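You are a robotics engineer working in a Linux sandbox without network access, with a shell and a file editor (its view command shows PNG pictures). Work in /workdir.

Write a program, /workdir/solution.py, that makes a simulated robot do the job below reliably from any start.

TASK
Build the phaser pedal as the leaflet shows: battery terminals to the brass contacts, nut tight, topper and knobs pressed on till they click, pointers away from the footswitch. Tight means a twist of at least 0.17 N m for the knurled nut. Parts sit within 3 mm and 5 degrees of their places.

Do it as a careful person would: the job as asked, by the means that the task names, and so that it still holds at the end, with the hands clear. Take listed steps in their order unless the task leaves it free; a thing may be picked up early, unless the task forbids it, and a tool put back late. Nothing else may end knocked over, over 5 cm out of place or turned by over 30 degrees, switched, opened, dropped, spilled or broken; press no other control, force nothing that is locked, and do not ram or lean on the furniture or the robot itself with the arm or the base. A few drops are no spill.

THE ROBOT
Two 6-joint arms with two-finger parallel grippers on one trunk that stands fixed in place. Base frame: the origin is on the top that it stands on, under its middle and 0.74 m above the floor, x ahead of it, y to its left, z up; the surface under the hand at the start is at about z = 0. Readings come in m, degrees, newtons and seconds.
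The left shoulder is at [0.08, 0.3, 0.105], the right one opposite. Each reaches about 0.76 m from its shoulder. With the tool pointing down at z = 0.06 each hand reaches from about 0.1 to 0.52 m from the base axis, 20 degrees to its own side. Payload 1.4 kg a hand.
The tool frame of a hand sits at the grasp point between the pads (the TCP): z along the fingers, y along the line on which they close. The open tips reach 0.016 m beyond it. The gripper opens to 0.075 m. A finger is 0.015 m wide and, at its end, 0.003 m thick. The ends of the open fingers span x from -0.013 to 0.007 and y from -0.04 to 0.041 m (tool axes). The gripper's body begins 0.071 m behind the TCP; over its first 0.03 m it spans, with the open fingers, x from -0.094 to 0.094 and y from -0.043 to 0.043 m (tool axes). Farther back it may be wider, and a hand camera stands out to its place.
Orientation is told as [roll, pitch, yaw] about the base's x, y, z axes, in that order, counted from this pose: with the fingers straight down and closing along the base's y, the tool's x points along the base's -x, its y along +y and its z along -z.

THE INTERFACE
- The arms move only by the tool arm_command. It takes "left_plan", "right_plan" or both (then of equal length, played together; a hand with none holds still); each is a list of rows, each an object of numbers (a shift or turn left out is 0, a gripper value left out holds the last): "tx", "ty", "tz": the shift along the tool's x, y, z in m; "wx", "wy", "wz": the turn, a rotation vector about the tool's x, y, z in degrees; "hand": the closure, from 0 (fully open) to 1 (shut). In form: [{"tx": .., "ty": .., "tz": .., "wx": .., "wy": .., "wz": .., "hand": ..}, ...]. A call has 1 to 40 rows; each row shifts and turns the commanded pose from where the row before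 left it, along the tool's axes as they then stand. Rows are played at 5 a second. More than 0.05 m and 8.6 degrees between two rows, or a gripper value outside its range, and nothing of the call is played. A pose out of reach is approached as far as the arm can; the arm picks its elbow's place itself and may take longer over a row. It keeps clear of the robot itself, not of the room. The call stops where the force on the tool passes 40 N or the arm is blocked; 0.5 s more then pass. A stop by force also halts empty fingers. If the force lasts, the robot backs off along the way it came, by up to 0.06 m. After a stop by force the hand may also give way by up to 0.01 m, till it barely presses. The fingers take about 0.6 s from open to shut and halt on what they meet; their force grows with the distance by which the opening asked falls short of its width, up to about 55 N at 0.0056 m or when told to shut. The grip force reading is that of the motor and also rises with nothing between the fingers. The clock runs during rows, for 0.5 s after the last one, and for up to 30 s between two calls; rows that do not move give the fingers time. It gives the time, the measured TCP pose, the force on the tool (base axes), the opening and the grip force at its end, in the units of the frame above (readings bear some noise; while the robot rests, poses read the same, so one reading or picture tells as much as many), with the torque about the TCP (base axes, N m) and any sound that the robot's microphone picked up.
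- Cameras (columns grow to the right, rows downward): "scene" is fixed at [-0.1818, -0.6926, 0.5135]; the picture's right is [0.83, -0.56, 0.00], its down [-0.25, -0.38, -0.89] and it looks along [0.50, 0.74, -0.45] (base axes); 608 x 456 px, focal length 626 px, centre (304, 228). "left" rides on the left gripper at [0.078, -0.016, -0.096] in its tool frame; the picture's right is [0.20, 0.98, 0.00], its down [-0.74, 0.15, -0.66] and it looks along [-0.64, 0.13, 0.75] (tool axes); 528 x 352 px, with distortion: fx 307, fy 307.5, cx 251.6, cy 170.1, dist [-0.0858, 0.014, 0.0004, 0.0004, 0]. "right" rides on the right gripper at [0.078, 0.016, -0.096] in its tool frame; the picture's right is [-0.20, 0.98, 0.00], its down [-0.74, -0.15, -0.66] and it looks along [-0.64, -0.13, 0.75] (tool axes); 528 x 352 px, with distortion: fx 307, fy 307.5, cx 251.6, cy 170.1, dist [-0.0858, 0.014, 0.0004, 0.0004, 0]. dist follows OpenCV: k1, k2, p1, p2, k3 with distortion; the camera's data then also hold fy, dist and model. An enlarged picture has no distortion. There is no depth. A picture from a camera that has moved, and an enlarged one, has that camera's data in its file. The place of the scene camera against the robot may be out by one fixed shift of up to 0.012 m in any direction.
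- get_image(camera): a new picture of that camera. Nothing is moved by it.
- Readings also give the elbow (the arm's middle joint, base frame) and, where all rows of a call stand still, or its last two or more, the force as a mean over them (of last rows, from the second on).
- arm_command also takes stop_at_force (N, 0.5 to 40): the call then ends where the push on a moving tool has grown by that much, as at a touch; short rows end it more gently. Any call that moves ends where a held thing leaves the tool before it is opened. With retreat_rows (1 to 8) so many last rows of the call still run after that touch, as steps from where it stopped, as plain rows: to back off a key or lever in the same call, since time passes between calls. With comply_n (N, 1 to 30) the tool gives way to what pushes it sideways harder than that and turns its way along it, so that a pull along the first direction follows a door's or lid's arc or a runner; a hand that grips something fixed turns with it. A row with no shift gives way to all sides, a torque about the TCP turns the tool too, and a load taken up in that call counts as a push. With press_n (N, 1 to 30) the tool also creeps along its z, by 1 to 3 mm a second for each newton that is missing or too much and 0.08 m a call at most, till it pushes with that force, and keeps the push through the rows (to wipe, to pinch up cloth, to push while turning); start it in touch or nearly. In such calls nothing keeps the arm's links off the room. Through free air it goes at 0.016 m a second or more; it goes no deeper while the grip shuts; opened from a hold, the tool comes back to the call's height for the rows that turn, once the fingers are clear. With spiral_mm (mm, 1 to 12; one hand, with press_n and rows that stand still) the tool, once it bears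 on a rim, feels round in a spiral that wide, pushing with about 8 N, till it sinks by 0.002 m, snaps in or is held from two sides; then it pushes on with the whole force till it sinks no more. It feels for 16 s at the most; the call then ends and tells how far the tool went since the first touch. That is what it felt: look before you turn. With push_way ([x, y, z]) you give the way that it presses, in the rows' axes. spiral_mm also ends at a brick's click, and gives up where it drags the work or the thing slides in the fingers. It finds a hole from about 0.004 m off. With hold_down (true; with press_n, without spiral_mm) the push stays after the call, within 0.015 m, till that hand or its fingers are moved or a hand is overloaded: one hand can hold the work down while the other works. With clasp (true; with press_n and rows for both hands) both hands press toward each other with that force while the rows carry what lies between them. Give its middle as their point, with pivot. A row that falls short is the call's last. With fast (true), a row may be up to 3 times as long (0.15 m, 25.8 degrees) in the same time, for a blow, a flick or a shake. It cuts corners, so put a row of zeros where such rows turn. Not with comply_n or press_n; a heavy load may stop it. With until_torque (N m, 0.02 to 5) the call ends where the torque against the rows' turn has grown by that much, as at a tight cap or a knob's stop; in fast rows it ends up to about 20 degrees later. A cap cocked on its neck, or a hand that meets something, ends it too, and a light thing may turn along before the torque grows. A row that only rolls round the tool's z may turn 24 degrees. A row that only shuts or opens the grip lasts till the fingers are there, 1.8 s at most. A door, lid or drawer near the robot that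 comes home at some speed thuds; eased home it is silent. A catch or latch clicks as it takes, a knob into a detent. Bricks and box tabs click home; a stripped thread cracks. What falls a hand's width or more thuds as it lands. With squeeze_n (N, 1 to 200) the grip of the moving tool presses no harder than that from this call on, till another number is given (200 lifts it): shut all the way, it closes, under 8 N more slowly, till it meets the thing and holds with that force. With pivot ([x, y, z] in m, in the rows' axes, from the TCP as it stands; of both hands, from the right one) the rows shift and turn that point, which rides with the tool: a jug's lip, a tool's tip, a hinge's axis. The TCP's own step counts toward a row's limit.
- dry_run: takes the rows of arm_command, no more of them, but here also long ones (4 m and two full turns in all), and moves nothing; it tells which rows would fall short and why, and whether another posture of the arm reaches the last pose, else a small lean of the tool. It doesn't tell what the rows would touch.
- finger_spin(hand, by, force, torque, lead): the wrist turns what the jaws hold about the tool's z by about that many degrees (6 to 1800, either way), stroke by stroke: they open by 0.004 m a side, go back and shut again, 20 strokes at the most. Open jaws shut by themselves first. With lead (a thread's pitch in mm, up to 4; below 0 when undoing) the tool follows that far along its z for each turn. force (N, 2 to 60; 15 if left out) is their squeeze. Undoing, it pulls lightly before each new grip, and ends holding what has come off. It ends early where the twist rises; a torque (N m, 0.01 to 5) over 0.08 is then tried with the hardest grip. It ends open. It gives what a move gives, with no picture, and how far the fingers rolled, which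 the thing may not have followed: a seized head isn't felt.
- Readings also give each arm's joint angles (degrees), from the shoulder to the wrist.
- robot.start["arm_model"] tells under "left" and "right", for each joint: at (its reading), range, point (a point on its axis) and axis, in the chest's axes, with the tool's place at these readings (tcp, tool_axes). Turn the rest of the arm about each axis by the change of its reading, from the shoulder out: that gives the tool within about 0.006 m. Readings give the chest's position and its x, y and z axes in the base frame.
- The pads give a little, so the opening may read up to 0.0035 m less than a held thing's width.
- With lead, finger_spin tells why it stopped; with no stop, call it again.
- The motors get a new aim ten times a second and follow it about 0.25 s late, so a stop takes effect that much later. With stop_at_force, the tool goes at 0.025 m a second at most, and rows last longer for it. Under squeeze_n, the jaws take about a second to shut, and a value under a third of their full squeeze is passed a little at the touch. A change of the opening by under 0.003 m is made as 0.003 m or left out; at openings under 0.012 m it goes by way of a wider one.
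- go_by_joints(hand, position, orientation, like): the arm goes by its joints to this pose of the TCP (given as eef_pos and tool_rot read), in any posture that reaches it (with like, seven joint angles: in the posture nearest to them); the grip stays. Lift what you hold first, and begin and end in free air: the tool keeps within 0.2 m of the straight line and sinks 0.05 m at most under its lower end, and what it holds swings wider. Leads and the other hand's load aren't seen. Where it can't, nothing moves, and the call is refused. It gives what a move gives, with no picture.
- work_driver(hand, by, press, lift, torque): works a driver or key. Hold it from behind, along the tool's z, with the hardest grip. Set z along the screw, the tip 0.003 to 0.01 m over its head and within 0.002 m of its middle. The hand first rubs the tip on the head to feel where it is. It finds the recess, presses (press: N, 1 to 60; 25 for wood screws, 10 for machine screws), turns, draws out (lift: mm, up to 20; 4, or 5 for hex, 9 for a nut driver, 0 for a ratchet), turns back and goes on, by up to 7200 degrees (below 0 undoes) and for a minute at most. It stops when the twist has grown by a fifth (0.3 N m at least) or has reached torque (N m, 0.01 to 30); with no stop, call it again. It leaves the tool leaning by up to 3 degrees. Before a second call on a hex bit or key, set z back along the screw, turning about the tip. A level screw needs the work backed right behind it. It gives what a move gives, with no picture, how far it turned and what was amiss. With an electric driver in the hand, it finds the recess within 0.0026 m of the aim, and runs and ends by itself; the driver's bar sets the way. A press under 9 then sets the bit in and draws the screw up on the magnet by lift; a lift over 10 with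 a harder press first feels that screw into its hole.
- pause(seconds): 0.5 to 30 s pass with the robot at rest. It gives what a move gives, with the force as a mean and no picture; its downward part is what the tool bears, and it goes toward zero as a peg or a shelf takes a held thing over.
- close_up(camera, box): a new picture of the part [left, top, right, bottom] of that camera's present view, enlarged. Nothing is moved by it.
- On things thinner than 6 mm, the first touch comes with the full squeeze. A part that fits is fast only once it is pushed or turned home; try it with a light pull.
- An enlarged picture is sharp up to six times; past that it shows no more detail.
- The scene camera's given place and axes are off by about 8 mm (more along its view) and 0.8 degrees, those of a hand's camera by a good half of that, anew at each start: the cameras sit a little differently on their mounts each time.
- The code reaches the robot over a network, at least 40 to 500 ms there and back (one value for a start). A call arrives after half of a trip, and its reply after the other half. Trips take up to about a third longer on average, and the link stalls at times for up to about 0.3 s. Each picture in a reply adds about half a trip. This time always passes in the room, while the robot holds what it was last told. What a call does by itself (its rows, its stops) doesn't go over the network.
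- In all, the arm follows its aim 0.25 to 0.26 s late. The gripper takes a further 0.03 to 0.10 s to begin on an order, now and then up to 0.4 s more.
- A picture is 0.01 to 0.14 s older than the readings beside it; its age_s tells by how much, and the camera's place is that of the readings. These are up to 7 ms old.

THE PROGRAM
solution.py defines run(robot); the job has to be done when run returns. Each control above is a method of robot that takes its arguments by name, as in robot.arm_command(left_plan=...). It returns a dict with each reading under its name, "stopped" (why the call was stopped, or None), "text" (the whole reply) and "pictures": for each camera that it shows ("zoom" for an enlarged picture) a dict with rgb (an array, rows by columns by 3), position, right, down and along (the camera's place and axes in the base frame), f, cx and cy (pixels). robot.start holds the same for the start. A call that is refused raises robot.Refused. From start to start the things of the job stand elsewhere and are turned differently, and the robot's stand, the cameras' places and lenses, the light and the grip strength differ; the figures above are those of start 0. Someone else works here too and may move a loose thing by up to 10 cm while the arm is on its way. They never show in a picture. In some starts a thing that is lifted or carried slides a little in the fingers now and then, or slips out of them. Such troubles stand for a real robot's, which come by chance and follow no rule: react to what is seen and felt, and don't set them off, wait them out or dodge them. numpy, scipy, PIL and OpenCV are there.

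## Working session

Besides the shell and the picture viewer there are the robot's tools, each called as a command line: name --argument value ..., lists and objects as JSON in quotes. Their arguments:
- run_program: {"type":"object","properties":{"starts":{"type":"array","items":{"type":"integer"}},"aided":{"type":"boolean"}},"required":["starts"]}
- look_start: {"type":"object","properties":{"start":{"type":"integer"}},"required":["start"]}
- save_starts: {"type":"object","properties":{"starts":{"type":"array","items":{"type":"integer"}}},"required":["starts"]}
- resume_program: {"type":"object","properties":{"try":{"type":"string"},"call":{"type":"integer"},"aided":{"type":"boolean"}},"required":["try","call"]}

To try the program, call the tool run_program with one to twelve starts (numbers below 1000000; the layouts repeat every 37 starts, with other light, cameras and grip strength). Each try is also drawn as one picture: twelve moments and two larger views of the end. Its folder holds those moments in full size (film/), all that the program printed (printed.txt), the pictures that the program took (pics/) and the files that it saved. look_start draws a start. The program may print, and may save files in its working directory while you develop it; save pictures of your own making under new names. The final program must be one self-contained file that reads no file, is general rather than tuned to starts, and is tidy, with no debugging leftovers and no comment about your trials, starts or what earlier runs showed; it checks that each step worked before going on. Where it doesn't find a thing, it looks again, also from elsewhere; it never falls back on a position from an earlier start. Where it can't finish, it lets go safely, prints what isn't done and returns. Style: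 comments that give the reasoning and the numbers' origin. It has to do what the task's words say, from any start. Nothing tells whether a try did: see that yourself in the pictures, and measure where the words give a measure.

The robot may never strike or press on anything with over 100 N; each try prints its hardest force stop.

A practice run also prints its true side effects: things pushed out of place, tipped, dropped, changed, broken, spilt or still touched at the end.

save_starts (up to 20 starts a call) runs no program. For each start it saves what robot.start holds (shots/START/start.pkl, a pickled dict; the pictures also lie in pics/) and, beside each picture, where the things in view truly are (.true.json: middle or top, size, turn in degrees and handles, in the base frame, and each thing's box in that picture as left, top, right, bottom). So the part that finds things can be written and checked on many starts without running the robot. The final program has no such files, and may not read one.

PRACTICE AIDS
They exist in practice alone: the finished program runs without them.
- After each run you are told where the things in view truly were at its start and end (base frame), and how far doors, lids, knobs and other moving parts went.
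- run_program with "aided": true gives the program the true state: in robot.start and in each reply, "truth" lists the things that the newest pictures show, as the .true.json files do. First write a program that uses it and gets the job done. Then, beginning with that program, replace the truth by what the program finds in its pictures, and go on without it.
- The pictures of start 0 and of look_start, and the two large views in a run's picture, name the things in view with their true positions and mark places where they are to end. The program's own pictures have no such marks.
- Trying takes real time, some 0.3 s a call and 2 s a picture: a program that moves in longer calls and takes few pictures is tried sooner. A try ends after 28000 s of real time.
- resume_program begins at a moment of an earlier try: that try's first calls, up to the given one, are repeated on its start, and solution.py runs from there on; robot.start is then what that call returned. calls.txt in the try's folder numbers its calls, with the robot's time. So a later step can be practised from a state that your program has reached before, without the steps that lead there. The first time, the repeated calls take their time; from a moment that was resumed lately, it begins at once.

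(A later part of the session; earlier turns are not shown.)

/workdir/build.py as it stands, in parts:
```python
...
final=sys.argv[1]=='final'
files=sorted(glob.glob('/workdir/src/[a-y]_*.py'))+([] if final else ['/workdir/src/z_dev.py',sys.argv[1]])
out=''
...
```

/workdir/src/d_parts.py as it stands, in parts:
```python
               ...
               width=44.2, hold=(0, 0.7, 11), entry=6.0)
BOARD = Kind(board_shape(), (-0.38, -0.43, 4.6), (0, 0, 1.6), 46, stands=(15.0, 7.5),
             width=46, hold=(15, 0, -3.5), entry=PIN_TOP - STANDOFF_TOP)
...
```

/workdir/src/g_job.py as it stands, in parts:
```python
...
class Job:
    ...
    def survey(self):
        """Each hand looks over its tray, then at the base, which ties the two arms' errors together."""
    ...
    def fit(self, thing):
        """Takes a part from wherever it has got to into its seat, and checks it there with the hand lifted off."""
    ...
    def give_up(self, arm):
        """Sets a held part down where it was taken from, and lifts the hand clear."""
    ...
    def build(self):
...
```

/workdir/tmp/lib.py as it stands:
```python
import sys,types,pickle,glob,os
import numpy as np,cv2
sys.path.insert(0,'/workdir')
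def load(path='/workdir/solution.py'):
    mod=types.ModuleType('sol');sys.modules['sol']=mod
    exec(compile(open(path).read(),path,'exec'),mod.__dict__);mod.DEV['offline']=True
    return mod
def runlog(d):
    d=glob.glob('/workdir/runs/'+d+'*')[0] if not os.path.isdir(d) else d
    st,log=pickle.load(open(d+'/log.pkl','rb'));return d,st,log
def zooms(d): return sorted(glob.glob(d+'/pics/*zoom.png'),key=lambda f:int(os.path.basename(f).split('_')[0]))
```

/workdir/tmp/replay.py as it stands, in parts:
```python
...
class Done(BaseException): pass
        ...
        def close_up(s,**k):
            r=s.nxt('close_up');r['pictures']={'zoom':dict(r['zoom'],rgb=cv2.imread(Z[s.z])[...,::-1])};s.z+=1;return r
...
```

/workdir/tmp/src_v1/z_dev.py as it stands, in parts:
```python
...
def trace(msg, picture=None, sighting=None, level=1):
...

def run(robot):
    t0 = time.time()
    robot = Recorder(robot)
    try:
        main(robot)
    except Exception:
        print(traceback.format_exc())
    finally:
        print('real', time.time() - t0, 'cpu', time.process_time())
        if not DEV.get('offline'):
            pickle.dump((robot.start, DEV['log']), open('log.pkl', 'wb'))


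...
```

```bash
cd /workdir; cat tmp/mock2.py; cat tmp/replay.py; cat tmp/ov.py; ls runs | tail -5; ls runs/029*
```

```text
"""kinematic mock without pictures: things are put at their true places; checks reach, rows and time"""
import pickle,numpy as np,os,sys,json,glob
os.chdir('/tmp')
M={'__name__':'sol'};import types;mod=types.ModuleType('sol');sys.modules['sol']=mod;M=mod.__dict__
exec(compile(open('/workdir/solution.py').read(),'solution.py','exec'),M);Rotation=M['Rotation'];M['DEV']['offline']=True
M['Arm'].PLAY=np.zeros(6);M['Arm'].STIFFNESS=M['Arm'].STIFFNESS*1e4;NM=M['NM'];pose=M['pose']
LAY={}
for l in open('/workdir/tmp/layouts.txt'):
    if l[0].isdigit(): k=int(l.split()[0]);LAY[k]=[]
    else:
        n=l.split('[')[0].strip()
        if n in NM: LAY[k].append((NM[n],eval(l[l.index('['):l.index(']')+1]),float(l.split()[-1])))
class Mock:
    Refused=KeyError
    def __init__(s,k):
        s.start=pickle.load(open(f'/workdir/shots/{k}/start.pkl','rb'));s.T={};s.st=dict(s.start,text='')
        for h in('left','right'):
            r=s.start[h+'_tool_rot'];s.T[h]=M['hand_pose'](1000*np.array(s.start[h+'_eef_pos']),r[2],r[1],r[0])
        s.t=0;s.w=0;s.pics=0
    def arm_command(s,**k):
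        for h in s.T:
            assert len(k.get(h+'_plan',[]))<=40
            for r in k.get(h+'_plan',[]):
                t=np.array([r[a] for a in('tx','ty','tz')]);w=np.array([r[a] for a in('wx','wy','wz')])
                F=3 if k.get('fast') else 1;assert np.linalg.norm(t)<.05*F and np.linalg.norm(w)<8.6*F,(t,w)
                D=np.eye(4);D[:3,3]=t*1000;D[:3,:3]=Rotation.from_rotvec(w,degrees=True).as_matrix();s.T[h]=s.T[h]@D;s.t+=.2
                if 'hand' in r: s.st[h+'_gripper_width']=max(0.075*(1-r['hand']),s.w/1000 if r['hand']==1 else 0)
            s.st[h+'_eef_pos']=s.T[h][:3,3]/1000;s.st[h+'_tool_rot']=Rotation.from_matrix((s.T[h]@M['DOWN'])[:3,:3]).as_euler('xyz',degrees=True)
            if h+'_plan' in k:
                a=s.job.arms[h=='right'];q=np.zeros(7);q[a.JOINTS]=a.solve(s.T[h],a.q)[0];s.st[h+'_joint angles']=q
        s.t+=.8;s.st['time_s']=s.t
        p=getattr(s,'part',None);s.st['text']='heard: snap'
        s.st['right_moment']=[0,0,max(0,0.5-p.miss()[2])*2 if p is not None and p.kind is M['NUT'] else 0]
        return dict(s.st)
for k in map(int,sys.argv[2:]) if sys.argv[2:] else range(20):
    m=Mock(k);M['DEV']['level']=int(sys.argv[1]);job=m.job=M['Job'](M['Recorder'](m))
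    L=LAY[k];out=[]
    for t in job.eyes.things:
        n=t.name.split()[-1];c=[x for x in L if x[0]==n]
        if not c: continue
        L.remove(c[0]);t.put(None,pose((c[0][1][0]*1000,c[0][1][1]*1000,t.kind.stands[0]),c[0][2]+(0 if n in('nut','topper') else 90)),np.ones(6));t.found=True
    def look(arm,*th,**kw): m.t+=.45;m.pics+=1;return [True]*len(th)
    job.eyes.look=look;job.look_round=lambda *a:[True]
    try: job.survey()
    except M['Trouble'] as e: print(k,'survey',e);continue
    def stay_hook(): pass
    for p in job.parts:
        if not p.found or not p.on.found: continue
        m.w=p.kind.width
        try:
            g=job.grip_for(p)
            out.append(p.name[:5]+' %d/%d'%tuple(np.round(Rotation.from_matrix((g@M['DOWN'])[:3,:3]).as_euler('xyz',degrees=True)[[2,1]])))
            m.part=p;job.fit(p)
        except M['Trouble'] as e: out.append(str(e));p.arm.load=None
    print(k,round(m.t),m.pics,' | '.join(out))
"""replay.py RUN LEVEL MAXCALL: runs the present solution.py on a run's recorded replies (the calls are not compared)"""
from lib import *
class Done(BaseException): pass
def player(run,maxcall=10**9):
    d,st,log=runlog(run);C=[e for e in log if e[0]=='call'];Z=zooms(d)
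    class P:
        start=st;Refused=KeyError;i=0;z=0
        def nxt(s,name):
            while s.i<len(C) and C[s.i][1]!=name and name!='close_up': s.z+=C[s.i][1]=='close_up';s.i+=1
            if s.i>=min(len(C),maxcall) or C[s.i][1]!=name: raise Done
            r=dict(C[s.i][3]);s.i+=1;return r
        def arm_command(s,**k): return s.nxt('arm_command')
        def close_up(s,**k):
            r=s.nxt('close_up');r['pictures']={'zoom':dict(r['zoom'],rgb=cv2.imread(Z[s.z])[...,::-1])};s.z+=1;return r
    return P()
if __name__=='__main__':
    S=load();S.DEV['level']=int(sys.argv[2])
    try: S.main(S.Recorder(player(sys.argv[1],int(sys.argv[3]))))
    except Done: pass
"""ov.py RUN pics(comma) [cols] [width]: overlays of the fits"""
from lib import *
d,st,log=runlog(sys.argv[1]);Z=zooms(d);ims=[];cols=int(sys.argv[3]) if len(sys.argv)>3 else 3;W=int(sys.argv[4]) if len(sys.argv)>4 else 528
first=min(e[3]['zoom']['number'] for e in log if e[0]=='call' and e[1]=='close_up');n=sum(1 for e in log if e[0]=='call' and e[1]=='close_up');Z=Z[-n:]
for k in map(int,sys.argv[2].split(',')):
    im=cv2.imread(Z[k-first]);sc=W/im.shape[1];im=cv2.resize(im,(W,int(W*2/3)),interpolation=cv2.INTER_CUBIC);im=np.clip(255*(im/255.)**0.7,0,255).astype('u1')
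    fits={}
    for e in log:
        if e[0]=='fit' and e[1]==k: fits[e[2].split(str(k))[0]]=e
    if not os.environ.get('BARE'):
      for j,e in enumerate(fits.values()):
        for u in (e[5]+.5)*sc-.5: cv2.circle(im,tuple(np.round(u*4).astype(int)),3,(0,0,255) if 'FAILED' in e[2] else [(0,255,0),(255,255,0),(255,0,255)][j%3],-1,cv2.LINE_AA,2)
    im=im[::-1,::-1].copy();cv2.putText(im,str(k),(5,18),0,0.55,(0,255,255),1);ims.append(im)
while len(ims)%cols: ims.append(ims[0]*0)
cv2.imwrite('/workdir/tmp/a.png',np.vstack([np.hstack(ims[i:i+cols]) for i in range(0,len(ims),cols)]))
026_start8
027_start1
028_start1
029_start4
029_start5
runs/029_start4:
calls.txt
ck119.pkl
ck124.pkl
ck167.pkl
ck172.pkl
ck211.pkl
ck216.pkl
ck266.pkl
ck372.pkl
ck399.pkl
ck407.pkl
ck449.pkl
ck456.pkl
ck489.pkl
ck496.pkl
ck50.pkl
ck526.pkl
ck533.pkl
ck55.pkl
ck82.pkl
ck87.pkl
film
film.png
log.pkl
pics
printed.txt
solution.py
trace.txt

runs/029_start5:
calls.txt
ck119.pkl
ck124.pkl
ck150.pkl
ck155.pkl
ck199.pkl
ck204.pkl
ck267.pkl
ck360.pkl
ck387.pkl
ck394.pkl
ck424.pkl
ck431.pkl
ck458.pkl
ck465.pkl
ck492.pkl
ck499.pkl
ck51.pkl
ck56.pkl
ck88.pkl
ck93.pkl
film
film.png
log.pkl
pics
printed.txt
solution.py
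trace.txt
```

```bash
cd /workdir; cat > src/h_run.py <<'EOF'
from g_job import *


def run(robot):
    job = Job(robot)
    try:
        job.build()
    except Trouble as trouble:
        print(f"Stopped: {trouble}.")
    for arm in job.arms:
        try:
            job.give_up(arm)
        except Trouble as trouble:
            print(f"The {arm.side} hand could not be cleared: {trouble}.")
    left = [part.name for part in job.parts if not part.done]
    print("Not done: " + ", ".join(left) + "." if left else "The pedal is built.")
EOF
sed -i 's/^def run(robot):\n    t0/XX/' src/z_dev.py
python3 - <<'EOF'
p='/workdir/src/z_dev.py';s=open(p).read()
s=s.replace("def run(robot):\n    t0","final_run = run\n\n\ndef run(robot):\n    t0")
open(p,'w').write(s)
p='/workdir/src/d_parts.py';s=open(p).read()
s=s.replace("(-0.38, -0.43, 4.6)","(-0.34, -0.43, 4.6)")
open(p,'w').write(s)
EOF
cat > tmp/exp.py <<'EOF'
def main(robot):
    final_run(robot)
EOF
cat > tmp/exp5.py <<'EOF'
def main(robot):
    job = Job(robot)
    job.survey()
    trace('SURVEY missing: ' + ', '.join(p.name for p in [job.base] + job.parts if not p.found))
    for part in job.parts[:5]:
        for _ in range(5):
            try:
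                if not part.done:
                    job.fit(part)
            except Trouble as trouble:
                trace(f"TROUBLE {trouble}")
                if 'slipped' in str(trouble):
                    robot.close_up(camera=part.arm.side, box=[0, 0, 528, 352])
        if not part.done:
            return
EOF
python3 build.py tmp/exp5.py; python3 -c "
import ast;ast.parse(open('/workdir/solution.py').read())"; grep -n "CHECK\|^ *[0-9]* *[0-9.]* done" runs/029_start4/printed.txt | head -20; tail -5 runs/029_start4/printed.txt
```

```text
1: 55  88.5 done right jack [ 0.06  0.14  0.22 -0.75 -0.43  0.22]
2: 87 142.3 done left jack [-0.18 -0.1   0.37  0.27 -0.71 -0.62]
3:124 193.0 done battery [ 0.33  0.02 -0.02 -0.86 -0.46  0.08]
4:172 270.5 done circuit board [-0.29  0.38  0.02  0.12 -0.22 -0.  ]
5:216 333.4 done shell [ 0.54 -0.32 -0.23  0.03 -0.02 -0.15]
7:372 594.4 done nut [  0.09   0.01  -0.38   0.1    0.22 -24.13]
8:407 643.3 done topper [ 0.02  0.09 -0.43  0.01 -0.08 -0.09]
10:456 708.2 done black knob [ 0.16 -0.33 -0.87 -0.14  0.16  0.02]
11:496 761.6 done cream knob [ 1.35 -0.02 -0.9   0.09  0.08  0.69]
12:533 812.5 done red knob [ 0.67 -0.59 -0.77 -0.13 -0.12  0.32]
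432 676.8 black knob caught at [ 0.7   1.18 10.28  0.71 -0.54 -0.03]
456 708.2 done black knob [ 0.16 -0.33 -0.87 -0.14  0.16  0.02]
496 761.6 done cream knob [ 1.35 -0.02 -0.9   0.09  0.08  0.69]
533 812.5 done red knob [ 0.67 -0.59 -0.77 -0.13 -0.12  0.32]
real 2259.9028499126434 cpu 65.370138992
```

run_program --starts '[37,39,40,43,44,46,47,48,49,50,51,52]' --aided true

```text
start 37: the program ran to its end; ended at 115 s after 103 calls; force stops 0; side effects: none; picture: runs/030_start37/film.png
truly, at the start (base frame, m): pedal base middle [0.244, -0.054, 0.034], turned -108.0 degrees; pedal jack middle [0.176, 0.23, 0.016], turned -86.0 degrees; pedal jack middle [0.231, 0.234, 0.016], turned -86.0 degrees; block battery middle [0.296, 0.197, 0.015], turned -86.0 degrees; phaser circuit board middle [0.2, 0.161, 0.032], turned -86.0 degrees; pedal shell middle [0.24, -0.195, 0.027], turned -90.0 degrees; knurled nut middle [0.18, -0.253, 0.011], turned 0.0 degrees; footswitch topper middle [0.21, -0.297, 0.013], turned 0.0 degrees; pointer knob middle [0.24, -0.253, 0.015], turned -90.0 degrees; pointer knob middle [0.27, -0.297, 0.015], turned -90.0 degrees; pointer knob middle [0.3, -0.253, 0.015], turned -90.0 degrees; teal band t-shirt middle [0.463, -0.321, 0.032], its own corners (two of the hem, then the upper outer ends) [[0.384, -0.325, 0.001], [0.456, -0.317, 0.001], [0.512, -0.419, 0.001], [0.408, -0.244, 0.001]], the middle of its top edge [0.547, -0.343, 0.005], 21% lying open; pedal leaflet middle [0.531, 0.249, 0.133], turned -94.0 degrees; pedal hardware board middle [0.24, -0.235, 0.005], turned -90.0 degrees; pedal electronics board middle [0.238, 0.193, 0.008], turned -86.0 degrees; toaster browning dial middle [0.372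, 0.7, 0.178], turned to 100.0 degrees (shut 0.0, open 250.0)
truly, at the end (base frame, m): pedal base middle [0.244, -0.054, 0.034], turned -108.0 degrees; pedal jack middle [0.176, 0.23, 0.016], turned -86.0 degrees; pedal jack middle [0.265, -0.08, 0.017], turned -109.0 degrees; block battery middle [0.296, 0.197, 0.015], turned -86.0 degrees; phaser circuit board middle [0.2, 0.161, 0.032], turned -86.0 degrees; pedal shell middle [0.24, -0.195, 0.027], turned -90.0 degrees; knurled nut middle [0.18, -0.253, 0.011], turned 0.0 degrees; footswitch topper middle [0.21, -0.297, 0.013], turned 0.0 degrees; pointer knob middle [0.24, -0.253, 0.015], turned -90.0 degrees; pointer knob middle [0.27, -0.297, 0.015], turned -90.0 degrees; pointer knob middle [0.3, -0.253, 0.015], turned -90.0 degrees; pedal electronics board middle [0.238, 0.193, 0.008], turned -86.0 degrees; pedal hardware board middle [0.24, -0.235, 0.005], turned -90.0 degrees; pedal leaflet middle [0.531, 0.249, 0.133], turned -94.0 degrees; teal band t-shirt middle [0.463, -0.321, 0.032], its own corners (two of the hem, then the upper outer ends) [[0.384, -0.325, 0.001], [0.456, -0.317, 0.001], [0.512, -0.419, 0.001], [0.408, -0.244, 0.001]], the middle of its top edge [0.547, -0.343, 0.005], 21% lying open
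truly, parts that move: toaster browning dial turns from 0 (shut) to 250 (open) degrees: 100 at the start, 100 to 100 on the way, 100 at the end
 21  34.5 SURVEY missing: 
 52  66.7 done right jack [ 0.96  0.29  0.28 -0.35 -2.04 -0.27]
 65  84.1 TROUBLE the fingers did not close on the left jack
 78  94.4 TROUBLE the fingers did not close on the left jack
 84  99.4 TROUBLE the left hand was held up on its way
 97 110.2 TROUBLE the fingers did not close on the left jack
103 115.4 TROUBLE the left hand was held up on its way
real 278.3454010486603 cpu 26.643065763

start 39: the program ran to its end; ended at 74 s after 55 calls; force stops 0; side effects: phaser jack1 is still touched; picture: runs/030_start39/film.png
truly, at the start (base frame, m): pedal base middle [0.268, -0.058, 0.034], turned -69.0 degrees; pedal jack middle [0.236, 0.237, 0.016], turned -102.0 degrees; pedal jack middle [0.289, 0.226, 0.016], turned -102.0 degrees; block battery middle [0.343, 0.173, 0.015], turned -102.0 degrees; phaser circuit board middle [0.241, 0.164, 0.032], turned -102.0 degrees; pedal shell middle [0.296, -0.201, 0.027], turned -88.0 degrees; knurled nut middle [0.238, -0.261, 0.011], turned 2.0 degrees; footswitch topper middle [0.269, -0.304, 0.013], turned 2.0 degrees; pointer knob middle [0.298, -0.259, 0.015], turned -88.0 degrees; pointer knob middle [0.329, -0.302, 0.015], turned -88.0 degrees; pointer knob middle [0.358, -0.258, 0.015], turned -88.0 degrees; teal band t-shirt middle [0.513, -0.321, 0.032], its own corners (two of the hem, then the upper outer ends) [[0.434, -0.325, 0.001], [0.506, -0.317, 0.001], [0.562, -0.419, 0.001], [0.458, -0.244, 0.001]], the middle of its top edge [0.597, -0.343, 0.005], 21% lying open; pedal hardware board middle [0.297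, -0.241, 0.005], turned -88.0 degrees; pedal electronics board middle [0.286, 0.185, 0.008], turned -102.0 degrees; pedal leaflet middle [0.593, 0.253, 0.133], turned -88.0 degrees; toaster browning dial middle [0.422, 0.7, 0.178], turned to 100.0 degrees (shut 0.0, open 250.0)
truly, at the end (base frame, m): pedal base middle [0.268, -0.058, 0.034], turned -69.0 degrees; pedal jack middle [0.236, 0.237, 0.016], turned -102.0 degrees; pedal jack middle [0.302, -0.068, 0.098], turned -70.0 degrees; block battery middle [0.343, 0.173, 0.015], turned -102.0 degrees; phaser circuit board middle [0.241, 0.164, 0.032], turned -102.0 degrees; pedal shell middle [0.296, -0.201, 0.027], turned -88.0 degrees; knurled nut middle [0.238, -0.261, 0.011], turned 2.0 degrees; footswitch topper middle [0.269, -0.304, 0.013], turned 2.0 degrees; pointer knob middle [0.298, -0.259, 0.015], turned -88.0 degrees; pointer knob middle [0.329, -0.302, 0.015], turned -88.0 degrees; pointer knob middle [0.358, -0.258, 0.015], turned -88.0 degrees; pedal hardware board middle [0.297, -0.241, 0.005], turned -88.0 degrees; pedal electronics board middle [0.286, 0.185, 0.008], turned -102.0 degrees; teal band t-shirt middle [0.513, -0.321, 0.032], its own corners (two of the hem, then the upper outer ends) [[0.434, -0.325, 0.001], [0.506, -0.317, 0.001], [0.562, -0.419, 0.001], [0.458, -0.244, 0.001]], the middle of its top edge [0.597, -0.343, 0.005], 21% lying open; pedal leaflet middle [0.593, 0.253, 0.133], turned -88.0 degrees
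truly, parts that move: toaster browning dial turns from 0 (shut) to 250 (open) degrees: 100 at the start, 100 to 100 on the way, 100 at the end
 21  35.4 SURVEY missing: 
 43  63.9 TROUBLE the right jack is not where it should be
 46  66.8 TROUBLE the right jack is not where it should be
 49  69.0 TROUBLE the right jack is not where it should be
 52  71.3 TROUBLE the right jack is not where it should be
 55  73.5 TROUBLE the right jack is not where it should be
real 191.52816939353943 cpu 24.931912746

start 40: the program ran to its end; ended at 186 s after 141 calls; force stops 0; side effects: phaser board is still touched; picture: runs/030_start40/film.png
truly, at the start (base frame, m): pedal base middle [0.255, -0.04, 0.034], turned -94.0 degrees; pedal jack middle [0.239, 0.266, 0.016], turned -87.0 degrees; pedal jack middle [0.294, 0.269, 0.016], turned -87.0 degrees; block battery middle [0.359, 0.232, 0.015], turned -87.0 degrees; phaser circuit board middle [0.262, 0.197, 0.032], turned -87.0 degrees; pedal shell middle [0.293, -0.161, 0.027], turned -90.0 degrees; knurled nut middle [0.233, -0.22, 0.011], turned 0.0 degrees; footswitch topper middle [0.263, -0.263, 0.013], turned 0.0 degrees; pointer knob middle [0.353, -0.219, 0.015], turned -90.0 degrees; teal band t-shirt middle [0.513, -0.271, 0.032], its own corners (two of the hem, then the upper outer ends) [[0.434, -0.275, 0.001], [0.506, -0.267, 0.001], [0.562, -0.369, 0.001], [0.458, -0.194, 0.001]], the middle of its top edge [0.597, -0.293, 0.005], 21% lying open; pedal electronics board middle [0.301, 0.229, 0.008], turned -87.0 degrees; pedal leaflet middle [0.585, 0.31, 0.133], turned -90.0 degrees; pedal hardware board middle [0.293, -0.201, 0.005], turned -90.0 degrees
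truly, at the end (base frame, m): pedal base middle [0.255, -0.04, 0.034], turned -94.0 degrees; pedal jack middle [0.282, -0.06, 0.017], turned -94.0 degrees; pedal jack middle [0.284, -0.024, 0.017], turned 86.0 degrees; block battery middle [0.237, -0.038, 0.016], turned -94.0 degrees; phaser circuit board middle [0.284, -0.041, 0.107], turned -93.0 degrees; pedal shell middle [0.293, -0.161, 0.027], turned -90.0 degrees; knurled nut middle [0.233, -0.22, 0.011], turned 0.0 degrees; footswitch topper middle [0.263, -0.263, 0.013], turned 0.0 degrees; pointer knob middle [0.293, -0.219, 0.015], turned -90.0 degrees; pointer knob middle [0.323, -0.263, 0.015], turned -90.0 degrees; pointer knob middle [0.353, -0.219, 0.015], turned -90.0 degrees; pedal hardware board middle [0.293, -0.201, 0.005], turned -90.0 degrees; pedal electronics board middle [0.301, 0.229, 0.008], turned -87.0 degrees; teal band t-shirt middle [0.513, -0.271, 0.032], its own corners (two of the hem, then the upper outer ends) [[0.434, -0.275, 0.001], [0.506, -0.267, 0.001], [0.562, -0.369, 0.001], [0.458, -0.194, 0.001]], the middle of its top edge [0.597, -0.293, 0.005], 21% lying open; pedal leaflet middle [0.585, 0.31, 0.133], turned -90.0 degrees
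 22  35.5 SURVEY missing: 
 63  85.1 done right jack [ 0.46 -0.02  0.25 -0.7  -0.47  0.23]
 90 125.7 done left jack [ 0.33 -0.44  0.4   0.07 -2.14  0.37]
117 159.2 done battery [ 0.44  0.47 -0.07 -0.63 -0.46  0.06]
129 174.8 TROUBLE the circuit board is not where it should be
132 177.3 TROUBLE the circuit board is not where it should be
135 179.9 TROUBLE the circuit board is not where it should be
138 182.4 TROUBLE the circuit board is not where it should be
141 184.9 TROUBLE the circuit board is not where it should be
real 448.6062386035919 cpu 32.472116325

start 43: the program ran to its end; ended at 173 s after 128 calls; force stops 0; side effects: phaser battery is still touched; picture: runs/030_start43/film.png
truly, at the start (base frame, m): pedal base middle [0.247, -0.048, 0.034], turned -82.0 degrees; pedal jack middle [0.23, 0.22, 0.016], turned -90.0 degrees; pedal jack middle [0.285, 0.219, 0.016], turned -90.0 degrees; block battery middle [0.348, 0.178, 0.015], turned -90.0 degrees; phaser circuit board middle [0.249, 0.149, 0.032], turned -90.0 degrees; pedal shell middle [0.302, -0.202, 0.027], turned -95.0 degrees; knurled nut middle [0.237, -0.254, 0.011], turned -5.0 degrees; footswitch topper middle [0.263, -0.301, 0.013], turned -5.0 degrees; pointer knob middle [0.297, -0.26, 0.015], turned -95.0 degrees; pointer knob middle [0.323, -0.306, 0.015], turned -95.0 degrees; pointer knob middle [0.357, -0.265, 0.015], turned -95.0 degrees; teal band t-shirt middle [0.513, -0.321, 0.032], its own corners (two of the hem, then the upper outer ends) [[0.434, -0.325, 0.001], [0.506, -0.317, 0.001], [0.562, -0.419, 0.001], [0.458, -0.244, 0.001]], the middle of its top edge [0.597, -0.343, 0.005], 21% lying open; pedal hardware board middle [0.298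, -0.242, 0.005], turned -95.0 degrees; pedal leaflet middle [0.57, 0.256, 0.133], turned -88.0 degrees; pedal electronics board middle [0.29, 0.179, 0.008], turned -90.0 degrees; kitchen scale tare button middle [0.194, 0.645, 0.159], slid to -0.0 (shut 0.0, open 0.002)
truly, at the end (base frame, m): pedal base middle [0.247, -0.048, 0.034], turned -82.0 degrees; pedal jack middle [0.278, -0.062, 0.017], turned -82.0 degrees; pedal jack middle [0.272, -0.026, 0.017], turned 98.0 degrees; block battery middle [0.227, -0.049, 0.095], turned -82.0 degrees; phaser circuit board middle [0.249, 0.149, 0.032], turned -90.0 degrees; pedal shell middle [0.302, -0.202, 0.027], turned -95.0 degrees; knurled nut middle [0.237, -0.254, 0.011], turned -5.0 degrees; footswitch topper middle [0.263, -0.301, 0.013], turned -5.0 degrees; pointer knob middle [0.297, -0.26, 0.015], turned -95.0 degrees; pointer knob middle [0.323, -0.306, 0.015], turned -95.0 degrees; pointer knob middle [0.357, -0.265, 0.015], turned -95.0 degrees; pedal hardware board middle [0.298, -0.242, 0.005], turned -95.0 degrees; pedal electronics board middle [0.29, 0.179, 0.008], turned -90.0 degrees; teal band t-shirt middle [0.513, -0.321, 0.032], its own corners (two of the hem, then the upper outer ends) [[0.434, -0.325, 0.001], [0.506, -0.317, 0.001], [0.562, -0.419, 0.001], [0.458, -0.244, 0.001]], the middle of its top edge [0.597, -0.343, 0.005], 21% lying open
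truly, parts that move: kitchen scale tare button slides from 0 (shut) to 2 (open) mm: -0 at the start, -0 to -0 on the way, -0 at the end
 21  35.9 SURVEY missing: 
 60  83.4 done right jack [ 0.35 -0.01  0.15 -0.86 -0.09  0.01]
 90 126.9 done left jack [-0.22 -0.03  0.2   0.21 -0.54 -0.29]
102 144.7 TROUBLE the battery slipped out of the fingers
119 163.9 TROUBLE the battery is not where it should be
122 166.6 TROUBLE the battery is not where it should be
125 169.4 TROUBLE the battery is not where it should be
128 172.2 TROUBLE the battery is not where it should be
real 392.2974889278412 cpu 27.800878364

start 44: the program ran to its end; ended at 255 s after 215 calls; force stops 0; side effects: none; picture: runs/030_start44/film.png
truly, at the start (base frame, m): pedal base middle [0.285, -0.066, 0.034], turned -67.0 degrees; pedal jack middle [0.228, 0.221, 0.016], turned -94.0 degrees; pedal jack middle [0.282, 0.218, 0.016], turned -94.0 degrees; block battery middle [0.343, 0.173, 0.015], turned -94.0 degrees; phaser circuit board middle [0.243, 0.15, 0.032], turned -94.0 degrees; pedal shell middle [0.299, -0.204, 0.027], turned -96.0 degrees; knurled nut middle [0.234, -0.255, 0.011], turned -6.0 degrees; footswitch topper middle [0.259, -0.302, 0.013], turned -6.0 degrees; pointer knob middle [0.293, -0.262, 0.015], turned -96.0 degrees; pointer knob middle [0.318, -0.309, 0.015], turned -96.0 degrees; pointer knob middle [0.353, -0.268, 0.015], turned -96.0 degrees; teal band t-shirt middle [0.513, -0.321, 0.032], its own corners (two of the hem, then the upper outer ends) [[0.434, -0.325, 0.001], [0.506, -0.317, 0.001], [0.562, -0.419, 0.001], [0.458, -0.244, 0.001]], the middle of its top edge [0.597, -0.343, 0.005], 21% lying open; pedal hardware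 board middle [0.295, -0.244, 0.005], turned -96.0 degrees; pedal leaflet middle [0.593, 0.259, 0.133], turned -89.0 degrees; pedal electronics board middle [0.285, 0.177, 0.008], turned -94.0 degrees; kitchen scale middle [0.28, 0.7, 0.149], turned -90.0 degrees
truly, at the end (base frame, m): pedal base middle [0.285, -0.066, 0.034], turned -67.0 degrees; pedal jack middle [0.303, -0.037, 0.017], turned 113.0 degrees; phaser circuit board middle [0.314, -0.053, 0.044], turned -66.0 degrees; pedal shell middle [0.285, -0.065, 0.028], turned -67.0 degrees; knurled nut middle [0.234, -0.255, 0.011], turned -6.0 degrees; footswitch topper middle [0.259, -0.302, 0.013], turned -6.0 degrees; pointer knob middle [0.293, -0.262, 0.015], turned -96.0 degrees; pointer knob middle [0.318, -0.309, 0.015], turned -96.0 degrees; pointer knob middle [0.353, -0.268, 0.015], turned -96.0 degrees; pedal hardware board middle [0.295, -0.244, 0.005], turned -96.0 degrees; pedal electronics board middle [0.285, 0.177, 0.008], turned -94.0 degrees; teal band t-shirt middle [0.513, -0.321, 0.032], its own corners (two of the hem, then the upper outer ends) [[0.434, -0.325, 0.001], [0.506, -0.317, 0.001], [0.562, -0.419, 0.001], [0.458, -0.244, 0.001]], the middle of its top edge [0.597, -0.343, 0.005], 21% lying open; pedal leaflet middle [0.593, 0.259, 0.133], turned -89.0 degrees
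 21  31.7 SURVEY missing: red knob
 27  43.8 TROUBLE the right jack is no longer where it was
 68  89.7 done right jack [ 0.15 -0.08  0.51 -0.27  0.04 -1.08]
106 131.2 done left jack [ 0.54  0.42  0.35  0.34 -0.72 -0.21]
133 160.1 done battery [ 0.25 -0.62 -0.06 -0.63 -0.61  0.59]
163 189.4 done circuit board [ 0.29  0.01 -0.16  0.11 -0.25  0.71]
175 206.1 TROUBLE the shell slipped out of the fingers
215 253.9 done shell [ 0.42  0.48  0.07  0.08 -0.01 -0.14]
real 618.9661512374878 cpu 45.465145544

start 46: the program ran to its end; ended at 191 s after 129 calls; force stops 0; side effects: phaser battery is still touched; picture: runs/030_start46/film.png
truly, at the start (base frame, m): pedal base middle [0.233, -0.049, 0.034], turned -96.0 degrees; pedal jack middle [0.245, 0.221, 0.016], turned -83.0 degrees; pedal jack middle [0.3, 0.228, 0.016], turned -83.0 degrees; block battery middle [0.368, 0.195, 0.015], turned -83.0 degrees; phaser circuit board middle [0.274, 0.153, 0.032], turned -83.0 degrees; pedal shell middle [0.298, -0.202, 0.027], turned -96.0 degrees; knurled nut middle [0.233, -0.254, 0.011], turned -6.0 degrees; footswitch topper middle [0.258, -0.3, 0.013], turned -6.0 degrees; pointer knob middle [0.292, -0.26, 0.015], turned -96.0 degrees; pointer knob middle [0.318, -0.306, 0.015], turned -96.0 degrees; pointer knob middle [0.352, -0.265, 0.015], turned -96.0 degrees; teal band t-shirt middle [0.513, -0.321, 0.032], its own corners (two of the hem, then the upper outer ends) [[0.434, -0.325, 0.001], [0.506, -0.317, 0.001], [0.562, -0.419, 0.001], [0.458, -0.244, 0.001]], the middle of its top edge [0.597, -0.343, 0.005], 21% lying open; pedal leaflet middle [0.558, 0.256, 0.133], turned -87.0 degrees; pedal hardware board middle [0.294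, -0.242, 0.005], turned -96.0 degrees; pedal electronics board middle [0.31, 0.188, 0.008], turned -83.0 degrees; toaster browning dial middle [0.422, 0.7, 0.178], turned to 100.0 degrees (shut 0.0, open 250.0)
truly, at the end (base frame, m): pedal base middle [0.233, -0.049, 0.034], turned -96.0 degrees; pedal jack middle [0.259, -0.07, 0.017], turned -96.0 degrees; pedal jack middle [0.263, -0.033, 0.017], turned 84.0 degrees; block battery middle [0.213, -0.048, 0.093], turned -96.0 degrees; phaser circuit board middle [0.274, 0.153, 0.032], turned -83.0 degrees; pedal shell middle [0.298, -0.202, 0.027], turned -96.0 degrees; knurled nut middle [0.233, -0.254, 0.011], turned -6.0 degrees; footswitch topper middle [0.258, -0.3, 0.013], turned -6.0 degrees; pointer knob middle [0.292, -0.26, 0.015], turned -96.0 degrees; pointer knob middle [0.318, -0.306, 0.015], turned -96.0 degrees; pointer knob middle [0.352, -0.265, 0.015], turned -96.0 degrees; pedal hardware board middle [0.294, -0.242, 0.005], turned -96.0 degrees; pedal electronics board middle [0.31, 0.188, 0.008], turned -83.0 degrees; teal band t-shirt middle [0.513, -0.321, 0.032], its own corners (two of the hem, then the upper outer ends) [[0.434, -0.325, 0.001], [0.506, -0.317, 0.001], [0.562, -0.419, 0.001], [0.458, -0.244, 0.001]], the middle of its top edge [0.597, -0.343, 0.005], 21% lying open
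truly, parts that move: toaster browning dial turns from 0 (shut) to 250 (open) degrees: 100 at the start, 100 to 100 on the way, 100 at the end
 21  40.6 SURVEY missing: 
 62  93.4 done right jack [ 0.31  0.27  0.34 -0.48 -0.86  0.28]
102 152.9 done left jack [ 0.48  0.35  0.35  0.38 -0.92  0.19]
117 176.5 TROUBLE the battery is not where it should be
120 180.1 TROUBLE the battery is not where it should be
123 183.1 TROUBLE the battery is not where it should be
126 186.2 TROUBLE the battery is not where it should be
129 189.2 TROUBLE the battery is not where it should be
real 455.66900515556335 cpu 29.756486092

start 47: the program ran to its end; ended at 57 s after 35 calls; force stops 0; side effects: none; picture: runs/030_start47/film.png
truly, at the start (base frame, m): pedal base middle [0.296, -0.056, 0.034], turned -97.0 degrees; pedal jack middle [0.242, 0.229, 0.016], turned -100.0 degrees; pedal jack middle [0.297, 0.22, 0.016], turned -100.0 degrees; block battery middle [0.352, 0.169, 0.015], turned -100.0 degrees; pedal shell middle [0.299, -0.208, 0.027], turned -90.0 degrees; knurled nut middle [0.239, -0.267, 0.011], turned 0.0 degrees; footswitch topper middle [0.269, -0.31, 0.013], turned 0.0 degrees; pointer knob middle [0.329, -0.31, 0.015], turned -90.0 degrees; pointer knob middle [0.359, -0.266, 0.015], turned -90.0 degrees; teal band t-shirt middle [0.513, -0.321, 0.032], its own corners (two of the hem, then the upper outer ends) [[0.434, -0.325, 0.001], [0.506, -0.317, 0.001], [0.562, -0.419, 0.001], [0.458, -0.244, 0.001]], the middle of its top edge [0.597, -0.343, 0.005], 21% lying open; pedal hardware board middle [0.299, -0.248, 0.005], turned -90.0 degrees; pedal leaflet middle [0.577, 0.254, 0.133], turned -88.0 degrees; pedal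 electronics board middle [0.295, 0.179, 0.008], turned -100.0 degrees; lantern pane middle [0.363, 0.397, -0.217], turned -90.0 degrees; lantern pane middle [0.311, 0.397, -0.217], turned -90.0 degrees; lantern glass board middle [0.285, 0.305, -0.24], turned -90.0 degrees
truly, at the end (base frame, m): pedal base middle [0.296, -0.056, 0.034], turned -97.0 degrees; pedal jack middle [0.271, 0.218, 0.016], turned -100.0 degrees; pedal jack middle [0.297, 0.22, 0.016], turned -100.0 degrees; block battery middle [0.352, 0.169, 0.015], turned -100.0 degrees; phaser circuit board middle [0.25, 0.156, 0.032], turned -100.0 degrees; pedal shell middle [0.299, -0.208, 0.027], turned -90.0 degrees; knurled nut middle [0.239, -0.267, 0.011], turned 0.0 degrees; footswitch topper middle [0.269, -0.31, 0.013], turned 0.0 degrees; pointer knob middle [0.299, -0.266, 0.015], turned -90.0 degrees; pointer knob middle [0.329, -0.31, 0.015], turned -90.0 degrees; pointer knob middle [0.359, -0.266, 0.015], turned -90.0 degrees; pedal electronics board middle [0.295, 0.179, 0.008], turned -100.0 degrees; pedal hardware board middle [0.299, -0.248, 0.005], turned -90.0 degrees; pedal leaflet middle [0.577, 0.254, 0.133], turned -88.0 degrees; lantern glass board middle [0.285, 0.305, -0.24], turned -90.0 degrees; kitchen scale tare button middle [0.194, 0.645, 0.159], slid to -0.0 (shut 0.0, open 0.002)
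truly, parts that move: kitchen scale tare button slides from 0 (shut) to 2 (open) mm: -0 at the start, -0 to -0 on the way, -0 at the end
 21  30.7 SURVEY missing: shell, topper
 27  40.8 TROUBLE the right jack is no longer where it was
 35  57.4 TROUBLE no grip will bring the right jack to its seat
 35  57.4 TROUBLE no grip will bring the right jack to its seat
 35  57.4 TROUBLE no grip will bring the right jack to its seat
 35  57.4 TROUBLE no grip will bring the right jack to its seat
real 137.660400390625 cpu 26.044891963

start 48: the program ran to its end; ended at 173 s after 117 calls; force stops 0; side effects: phaser battery is still touched; picture: runs/030_start48/film.png
truly, at the start (base frame, m): pedal base middle [0.285, -0.026, 0.034], turned -98.0 degrees; pedal jack middle [0.23, 0.281, 0.016], turned -90.0 degrees; pedal jack middle [0.285, 0.281, 0.016], turned -90.0 degrees; block battery middle [0.348, 0.24, 0.015], turned -90.0 degrees; phaser circuit board middle [0.25, 0.21, 0.032], turned -90.0 degrees; pedal shell middle [0.29, -0.145, 0.027], turned -90.0 degrees; knurled nut middle [0.23, -0.203, 0.011], turned 0.0 degrees; footswitch topper middle [0.26, -0.247, 0.013], turned 0.0 degrees; pointer knob middle [0.32, -0.247, 0.015], turned -90.0 degrees; teal band t-shirt middle [0.513, -0.271, 0.032], its own corners (two of the hem, then the upper outer ends) [[0.434, -0.275, 0.001], [0.506, -0.267, 0.001], [0.562, -0.369, 0.001], [0.458, -0.194, 0.001]], the middle of its top edge [0.597, -0.293, 0.005], 21% lying open; pedal electronics board middle [0.29, 0.24, 0.008], turned -90.0 degrees; pedal leaflet middle [0.576, 0.307, 0.133], turned -93.0 degrees; pedal hardware board middle [0.29, -0.185, 0.005], turned -90.0 degrees
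truly, at the end (base frame, m): pedal base middle [0.285, -0.026, 0.034], turned -98.0 degrees; pedal jack middle [0.315, -0.012, 0.017], turned 82.0 degrees; pedal jack middle [0.31, -0.049, 0.017], turned -98.0 degrees; block battery middle [0.265, -0.024, 0.093], turned -99.0 degrees; phaser circuit board middle [0.25, 0.21, 0.032], turned -90.0 degrees; pedal shell middle [0.29, -0.145, 0.027], turned -90.0 degrees; knurled nut middle [0.23, -0.203, 0.011], turned 0.0 degrees; footswitch topper middle [0.26, -0.247, 0.013], turned 0.0 degrees; pointer knob middle [0.29, -0.203, 0.015], turned -90.0 degrees; pointer knob middle [0.32, -0.247, 0.015], turned -90.0 degrees; pointer knob middle [0.35, -0.203, 0.015], turned -90.0 degrees; pedal hardware board middle [0.29, -0.185, 0.005], turned -90.0 degrees; pedal electronics board middle [0.29, 0.24, 0.008], turned -90.0 degrees; teal band t-shirt middle [0.513, -0.271, 0.032], its own corners (two of the hem, then the upper outer ends) [[0.434, -0.275, 0.001], [0.506, -0.267, 0.001], [0.562, -0.369, 0.001], [0.458, -0.194, 0.001]], the middle of its top edge [0.597, -0.293, 0.005], 21% lying open; pedal leaflet middle [0.576, 0.307, 0.133], turned -93.0 degrees
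 21  39.0 SURVEY missing: 
 55  85.5 done right jack [-0.05 -0.41  0.29 -0.75 -0.62  0.16]
 91 138.5 done left jack [ 0.04 -0.37  0.32 -0.02 -1.29  0.27]
105 160.0 TROUBLE the battery is not where it should be
108 162.9 TROUBLE the battery is not where it should be
111 165.7 TROUBLE the battery is not where it should be
114 168.6 TROUBLE the battery is not where it should be
117 171.5 TROUBLE the battery is not where it should be
real 410.69864678382874 cpu 27.53061512

start 49: the program ran to its end; ended at 209 s after 180 calls; force stops 0; side effects: none; picture: runs/030_start49/film.png
truly, at the start (base frame, m): pedal base middle [0.22, -0.05, 0.034], turned -92.0 degrees; pedal jack middle [0.185, 0.215, 0.016], turned -80.0 degrees; pedal jack middle [0.239, 0.224, 0.016], turned -80.0 degrees; block battery middle [0.308, 0.195, 0.015], turned -80.0 degrees; phaser circuit board middle [0.216, 0.149, 0.032], turned -80.0 degrees; pedal shell middle [0.24, -0.195, 0.027], turned -90.0 degrees; knurled nut middle [0.18, -0.253, 0.011], turned 0.0 degrees; footswitch topper middle [0.21, -0.297, 0.013], turned 0.0 degrees; pointer knob middle [0.24, -0.253, 0.015], turned -90.0 degrees; pointer knob middle [0.27, -0.297, 0.015], turned -90.0 degrees; pointer knob middle [0.3, -0.253, 0.015], turned -90.0 degrees; teal band t-shirt middle [0.463, -0.321, 0.032], its own corners (two of the hem, then the upper outer ends) [[0.384, -0.325, 0.001], [0.456, -0.317, 0.001], [0.512, -0.419, 0.001], [0.408, -0.244, 0.001]], the middle of its top edge [0.547, -0.343, 0.005], 21% lying open; pedal leaflet middle [0.516, 0.254, 0.133], turned -88.0 degrees; pedal hardware board middle [0.24, -0.235, 0.005], turned -90.0 degrees; pedal electronics board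 middle [0.251, 0.185, 0.008], turned -80.0 degrees; toaster browning dial middle [0.372, 0.7, 0.178], turned to 100.0 degrees (shut 0.0, open 250.0)
truly, at the end (base frame, m): pedal base middle [0.221, -0.05, 0.034], turned -92.0 degrees; pedal jack middle [0.249, -0.032, 0.017], turned 88.0 degrees; phaser circuit board middle [0.251, -0.05, 0.044], turned -92.0 degrees; pedal shell middle [0.221, -0.05, 0.028], turned -92.0 degrees; knurled nut middle [0.18, -0.253, 0.011], turned 0.0 degrees; footswitch topper middle [0.21, -0.297, 0.013], turned 0.0 degrees; pointer knob middle [0.24, -0.253, 0.015], turned -90.0 degrees; pointer knob middle [0.27, -0.297, 0.015], turned -90.0 degrees; pointer knob middle [0.3, -0.253, 0.015], turned -90.0 degrees; pedal hardware board middle [0.24, -0.235, 0.005], turned -90.0 degrees; pedal electronics board middle [0.25, 0.185, 0.008], turned -80.0 degrees; teal band t-shirt middle [0.463, -0.321, 0.032], its own corners (two of the hem, then the upper outer ends) [[0.384, -0.325, 0.001], [0.456, -0.317, 0.001], [0.512, -0.419, 0.001], [0.408, -0.244, 0.001]], the middle of its top edge [0.547, -0.343, 0.005], 21% lying open; pedal leaflet middle [0.516, 0.254, 0.133], turned -88.0 degrees
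truly, parts that move: toaster browning dial turns from 0 (shut) to 250 (open) degrees: 100 at the start, 100 to 100 on the way, 100 at the end
 21  32.3 SURVEY missing: 
 54  68.0 done right jack [ 0.76  0.18  0.33 -0.5  -1.34  0.1 ]
 81 105.1 done left jack [ 0.57 -0.    0.34  0.29 -0.74 -0.17]
111 137.2 done battery [ 0.19 -0.62 -0.05 -0.81 -0.15  0.22]
147 170.8 done circuit board [-0.56  0.51  0.2   0.18 -0.24  0.22]
180 208.4 done shell [-0.03 -0.23 -0.11  0.16  0.    0.13]
real 533.5784368515015 cpu 33.195458019

start 50: the program ran to its end; ended at 224 s after 204 calls; force stops 0; side effects: none; picture: runs/030_start50/film.png
truly, at the start (base frame, m): pedal base middle [0.228, -0.012, 0.034], turned -99.0 degrees; pedal jack middle [0.189, 0.263, 0.016], turned -84.0 degrees; pedal jack middle [0.244, 0.269, 0.016], turned -84.0 degrees; block battery middle [0.31, 0.234, 0.015], turned -84.0 degrees; phaser circuit board middle [0.216, 0.195, 0.032], turned -84.0 degrees; pedal shell middle [0.247, -0.141, 0.027], turned -90.0 degrees; footswitch topper middle [0.217, -0.243, 0.013], turned 0.0 degrees; pointer knob middle [0.247, -0.199, 0.015], turned -90.0 degrees; pointer knob middle [0.277, -0.243, 0.015], turned -90.0 degrees; pointer knob middle [0.307, -0.199, 0.015], turned -90.0 degrees; teal band t-shirt middle [0.463, -0.271, 0.032], its own corners (two of the hem, then the upper outer ends) [[0.384, -0.275, 0.001], [0.456, -0.267, 0.001], [0.512, -0.369, 0.001], [0.408, -0.194, 0.001]], the middle of its top edge [0.547, -0.293, 0.005], 21% lying open; pedal leaflet middle [0.537, 0.303, 0.133], turned -87.0 degrees; pedal electronics board middle [0.253, 0.229, 0.008], turned -84.0 degrees; pedal hardware board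 middle [0.247, -0.181, 0.005], turned -90.0 degrees
truly, at the end (base frame, m): pedal base middle [0.228, -0.012, 0.034], turned -99.0 degrees; pedal jack middle [0.259, 0.001, 0.017], turned 81.0 degrees; phaser circuit board middle [0.259, -0.018, 0.044], turned -99.0 degrees; pedal shell middle [0.228, -0.012, 0.028], turned -99.0 degrees; knurled nut middle [0.187, -0.199, 0.011], turned 0.0 degrees; footswitch topper middle [0.217, -0.243, 0.013], turned 0.0 degrees; pointer knob middle [0.247, -0.199, 0.015], turned -90.0 degrees; pointer knob middle [0.277, -0.243, 0.015], turned -90.0 degrees; pointer knob middle [0.307, -0.199, 0.015], turned -90.0 degrees; pedal hardware board middle [0.247, -0.181, 0.005], turned -90.0 degrees; pedal electronics board middle [0.253, 0.229, 0.008], turned -84.0 degrees; teal band t-shirt middle [0.463, -0.271, 0.032], its own corners (two of the hem, then the upper outer ends) [[0.384, -0.275, 0.001], [0.456, -0.267, 0.001], [0.512, -0.369, 0.001], [0.408, -0.194, 0.001]], the middle of its top edge [0.547, -0.293, 0.005], 21% lying open; pedal leaflet middle [0.537, 0.303, 0.133], turned -87.0 degrees
 22  32.5 SURVEY missing: 
 61  73.6 done right jack [-0.03 -0.43  0.22 -0.53 -0.94  0.2 ]
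 83 105.1 left jack caught at [ 0.04 -0.14  2.96 -0.3  -0.65  0.36]
104 121.7 done left jack [ 0.24 -0.33  0.21  0.08 -1.15  0.23]
139 156.1 done battery [-0.39 -1.91  0.37 -1.57 -0.18 -0.07]
169 184.8 done circuit board [-0.55 -0.56  0.17  0.21 -0.04  0.19]
204 223.4 done shell [-0.36  0.56 -0.18  0.23  0.02  0.08]
real 576.5172052383423 cpu 38.93533109

start 51: the program ran to its end; ended at 181 s after 117 calls; force stops 0; side effects: phaser battery is still touched; picture: runs/030_start51/film.png
truly, at the start (base frame, m): pedal base middle [0.245, -0.013, 0.034], turned -91.0 degrees; pedal jack middle [0.199, 0.281, 0.016], turned -103.0 degrees; pedal jack middle [0.253, 0.269, 0.016], turned -103.0 degrees; block battery middle [0.306, 0.216, 0.015], turned -103.0 degrees; phaser circuit board middle [0.204, 0.208, 0.032], turned -103.0 degrees; pedal shell middle [0.249, -0.158, 0.027], turned -91.0 degrees; knurled nut middle [0.188, -0.215, 0.011], turned -1.0 degrees; teal band t-shirt middle [0.463, -0.271, 0.032], its own corners (two of the hem, then the upper outer ends) [[0.384, -0.275, 0.001], [0.456, -0.267, 0.001], [0.512, -0.369, 0.001], [0.408, -0.194, 0.001]], the middle of its top edge [0.547, -0.293, 0.005], 21% lying open; pedal leaflet middle [0.517, 0.302, 0.133], turned -96.0 degrees; pedal electronics board middle [0.249, 0.228, 0.008], turned -103.0 degrees; pedal hardware board middle [0.248, -0.198, 0.005], turned -91.0 degrees
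truly, at the end (base frame, m): pedal base middle [0.245, -0.013, 0.034], turned -91.0 degrees; pedal jack middle [0.273, -0.032, 0.017], turned -91.0 degrees; pedal jack middle [0.274, 0.004, 0.017], turned 88.0 degrees; block battery middle [0.225, -0.014, 0.094], turned -91.0 degrees; phaser circuit board middle [0.204, 0.208, 0.032], turned -103.0 degrees; pedal shell middle [0.249, -0.158, 0.027], turned -91.0 degrees; knurled nut middle [0.188, -0.215, 0.011], turned -1.0 degrees; pointer knob middle [0.248, -0.216, 0.015], turned -91.0 degrees; pointer knob middle [0.277, -0.261, 0.015], turned -91.0 degrees; pointer knob middle [0.308, -0.217, 0.015], turned -91.0 degrees; pedal hardware board middle [0.248, -0.198, 0.005], turned -91.0 degrees; pedal electronics board middle [0.249, 0.228, 0.008], turned -103.0 degrees; teal band t-shirt middle [0.463, -0.271, 0.032], its own corners (two of the hem, then the upper outer ends) [[0.384, -0.275, 0.001], [0.456, -0.267, 0.001], [0.512, -0.369, 0.001], [0.408, -0.194, 0.001]], the middle of its top edge [0.547, -0.293, 0.005], 21% lying open; pedal leaflet middle [0.517, 0.302, 0.133], turned -96.0 degrees
 23  43.0 SURVEY missing: 
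 60  95.7 done right jack [ 0.37  0.26  0.23 -0.55 -0.3   0.13]
 93 147.8 done left jack [ 0.02 -0.13  0.26  0.19 -0.47 -0.39]
105 166.8 TROUBLE the battery is not where it should be
108 170.1 TROUBLE the battery is not where it should be
111 173.3 TROUBLE the battery is not where it should be
114 176.5 TROUBLE the battery is not where it should be
117 179.7 TROUBLE the battery is not where it should be
real 409.97740173339844 cpu 29.04556977

start 52: the program ran to its end; ended at 275 s after 248 calls; force stops 0; side effects: none; picture: runs/030_start52/film.png
truly, at the start (base frame, m): pedal base middle [0.244, -0.015, 0.034], turned -90.0 degrees; pedal jack middle [0.238, 0.272, 0.016], turned -94.0 degrees; pedal jack middle [0.293, 0.268, 0.016], turned -94.0 degrees; block battery middle [0.353, 0.222, 0.015], turned -94.0 degrees; phaser circuit board middle [0.253, 0.2, 0.032], turned -94.0 degrees; pedal shell middle [0.288, -0.16, 0.027], turned -86.0 degrees; knurled nut middle [0.231, -0.221, 0.011], turned 4.0 degrees; pointer knob middle [0.351, -0.214, 0.015], turned -86.0 degrees; teal band t-shirt middle [0.513, -0.271, 0.032], its own corners (two of the hem, then the upper outer ends) [[0.434, -0.275, 0.001], [0.506, -0.267, 0.001], [0.562, -0.369, 0.001], [0.458, -0.194, 0.001]], the middle of its top edge [0.597, -0.293, 0.005], 21% lying open; pedal electronics board middle [0.295, 0.227, 0.008], turned -94.0 degrees; pedal leaflet middle [0.579, 0.302, 0.133], turned -92.0 degrees; pedal hardware board middle [0.29, -0.199, 0.005], turned -86.0 degrees
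truly, at the end (base frame, m): pedal base middle [0.244, -0.015, 0.034], turned -90.0 degrees; pedal jack middle [0.272, 0.004, 0.017], turned 90.0 degrees; block battery middle [0.226, -0.015, 0.016], turned -90.0 degrees; phaser circuit board middle [0.276, -0.014, 0.044], turned -90.0 degrees; pedal shell middle [0.244, -0.014, 0.028], turned -90.0 degrees; knurled nut middle [0.231, -0.221, 0.011], turned 4.0 degrees; footswitch topper middle [0.264, -0.263, 0.013], turned 4.0 degrees; pointer knob middle [0.291, -0.217, 0.015], turned -86.0 degrees; pointer knob middle [0.324, -0.259, 0.015], turned -86.0 degrees; pointer knob middle [0.351, -0.214, 0.015], turned -86.0 degrees; pedal hardware board middle [0.29, -0.199, 0.005], turned -86.0 degrees; pedal electronics board middle [0.295, 0.227, 0.008], turned -94.0 degrees; teal band t-shirt middle [0.513, -0.271, 0.032], its own corners (two of the hem, then the upper outer ends) [[0.434, -0.275, 0.001], [0.506, -0.267, 0.001], [0.562, -0.369, 0.001], [0.458, -0.194, 0.001]], the middle of its top edge [0.597, -0.293, 0.005], 21% lying open
truly, parts that move: heated propagator warmth selector turns from 0 (shut) to 150 (open) degrees: 0 at the start, 0 to 0 on the way, 0 at the end
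 21  28.7 SURVEY missing: 
 59  66.8 done right jack [ 0.18  0.23  0.27 -0.51 -0.73  0.51]
 93 104.1 done left jack [ 0.23  0.36  0.26  0.35 -0.55 -0.15]
106 121.5 TROUBLE the battery slipped out of the fingers
176 209.6 done battery [ 0.28  0.44 -0.04 -0.47 -0.54  0.25]
208 237.3 done circuit board [-0.02  0.51  0.16  0.39 -0.11  0.26]
248 274.7 done shell [-0.11  0.66  0.25  0.02  0.03  0.14]
real 701.5285503864288 cpu 49.201668624
```

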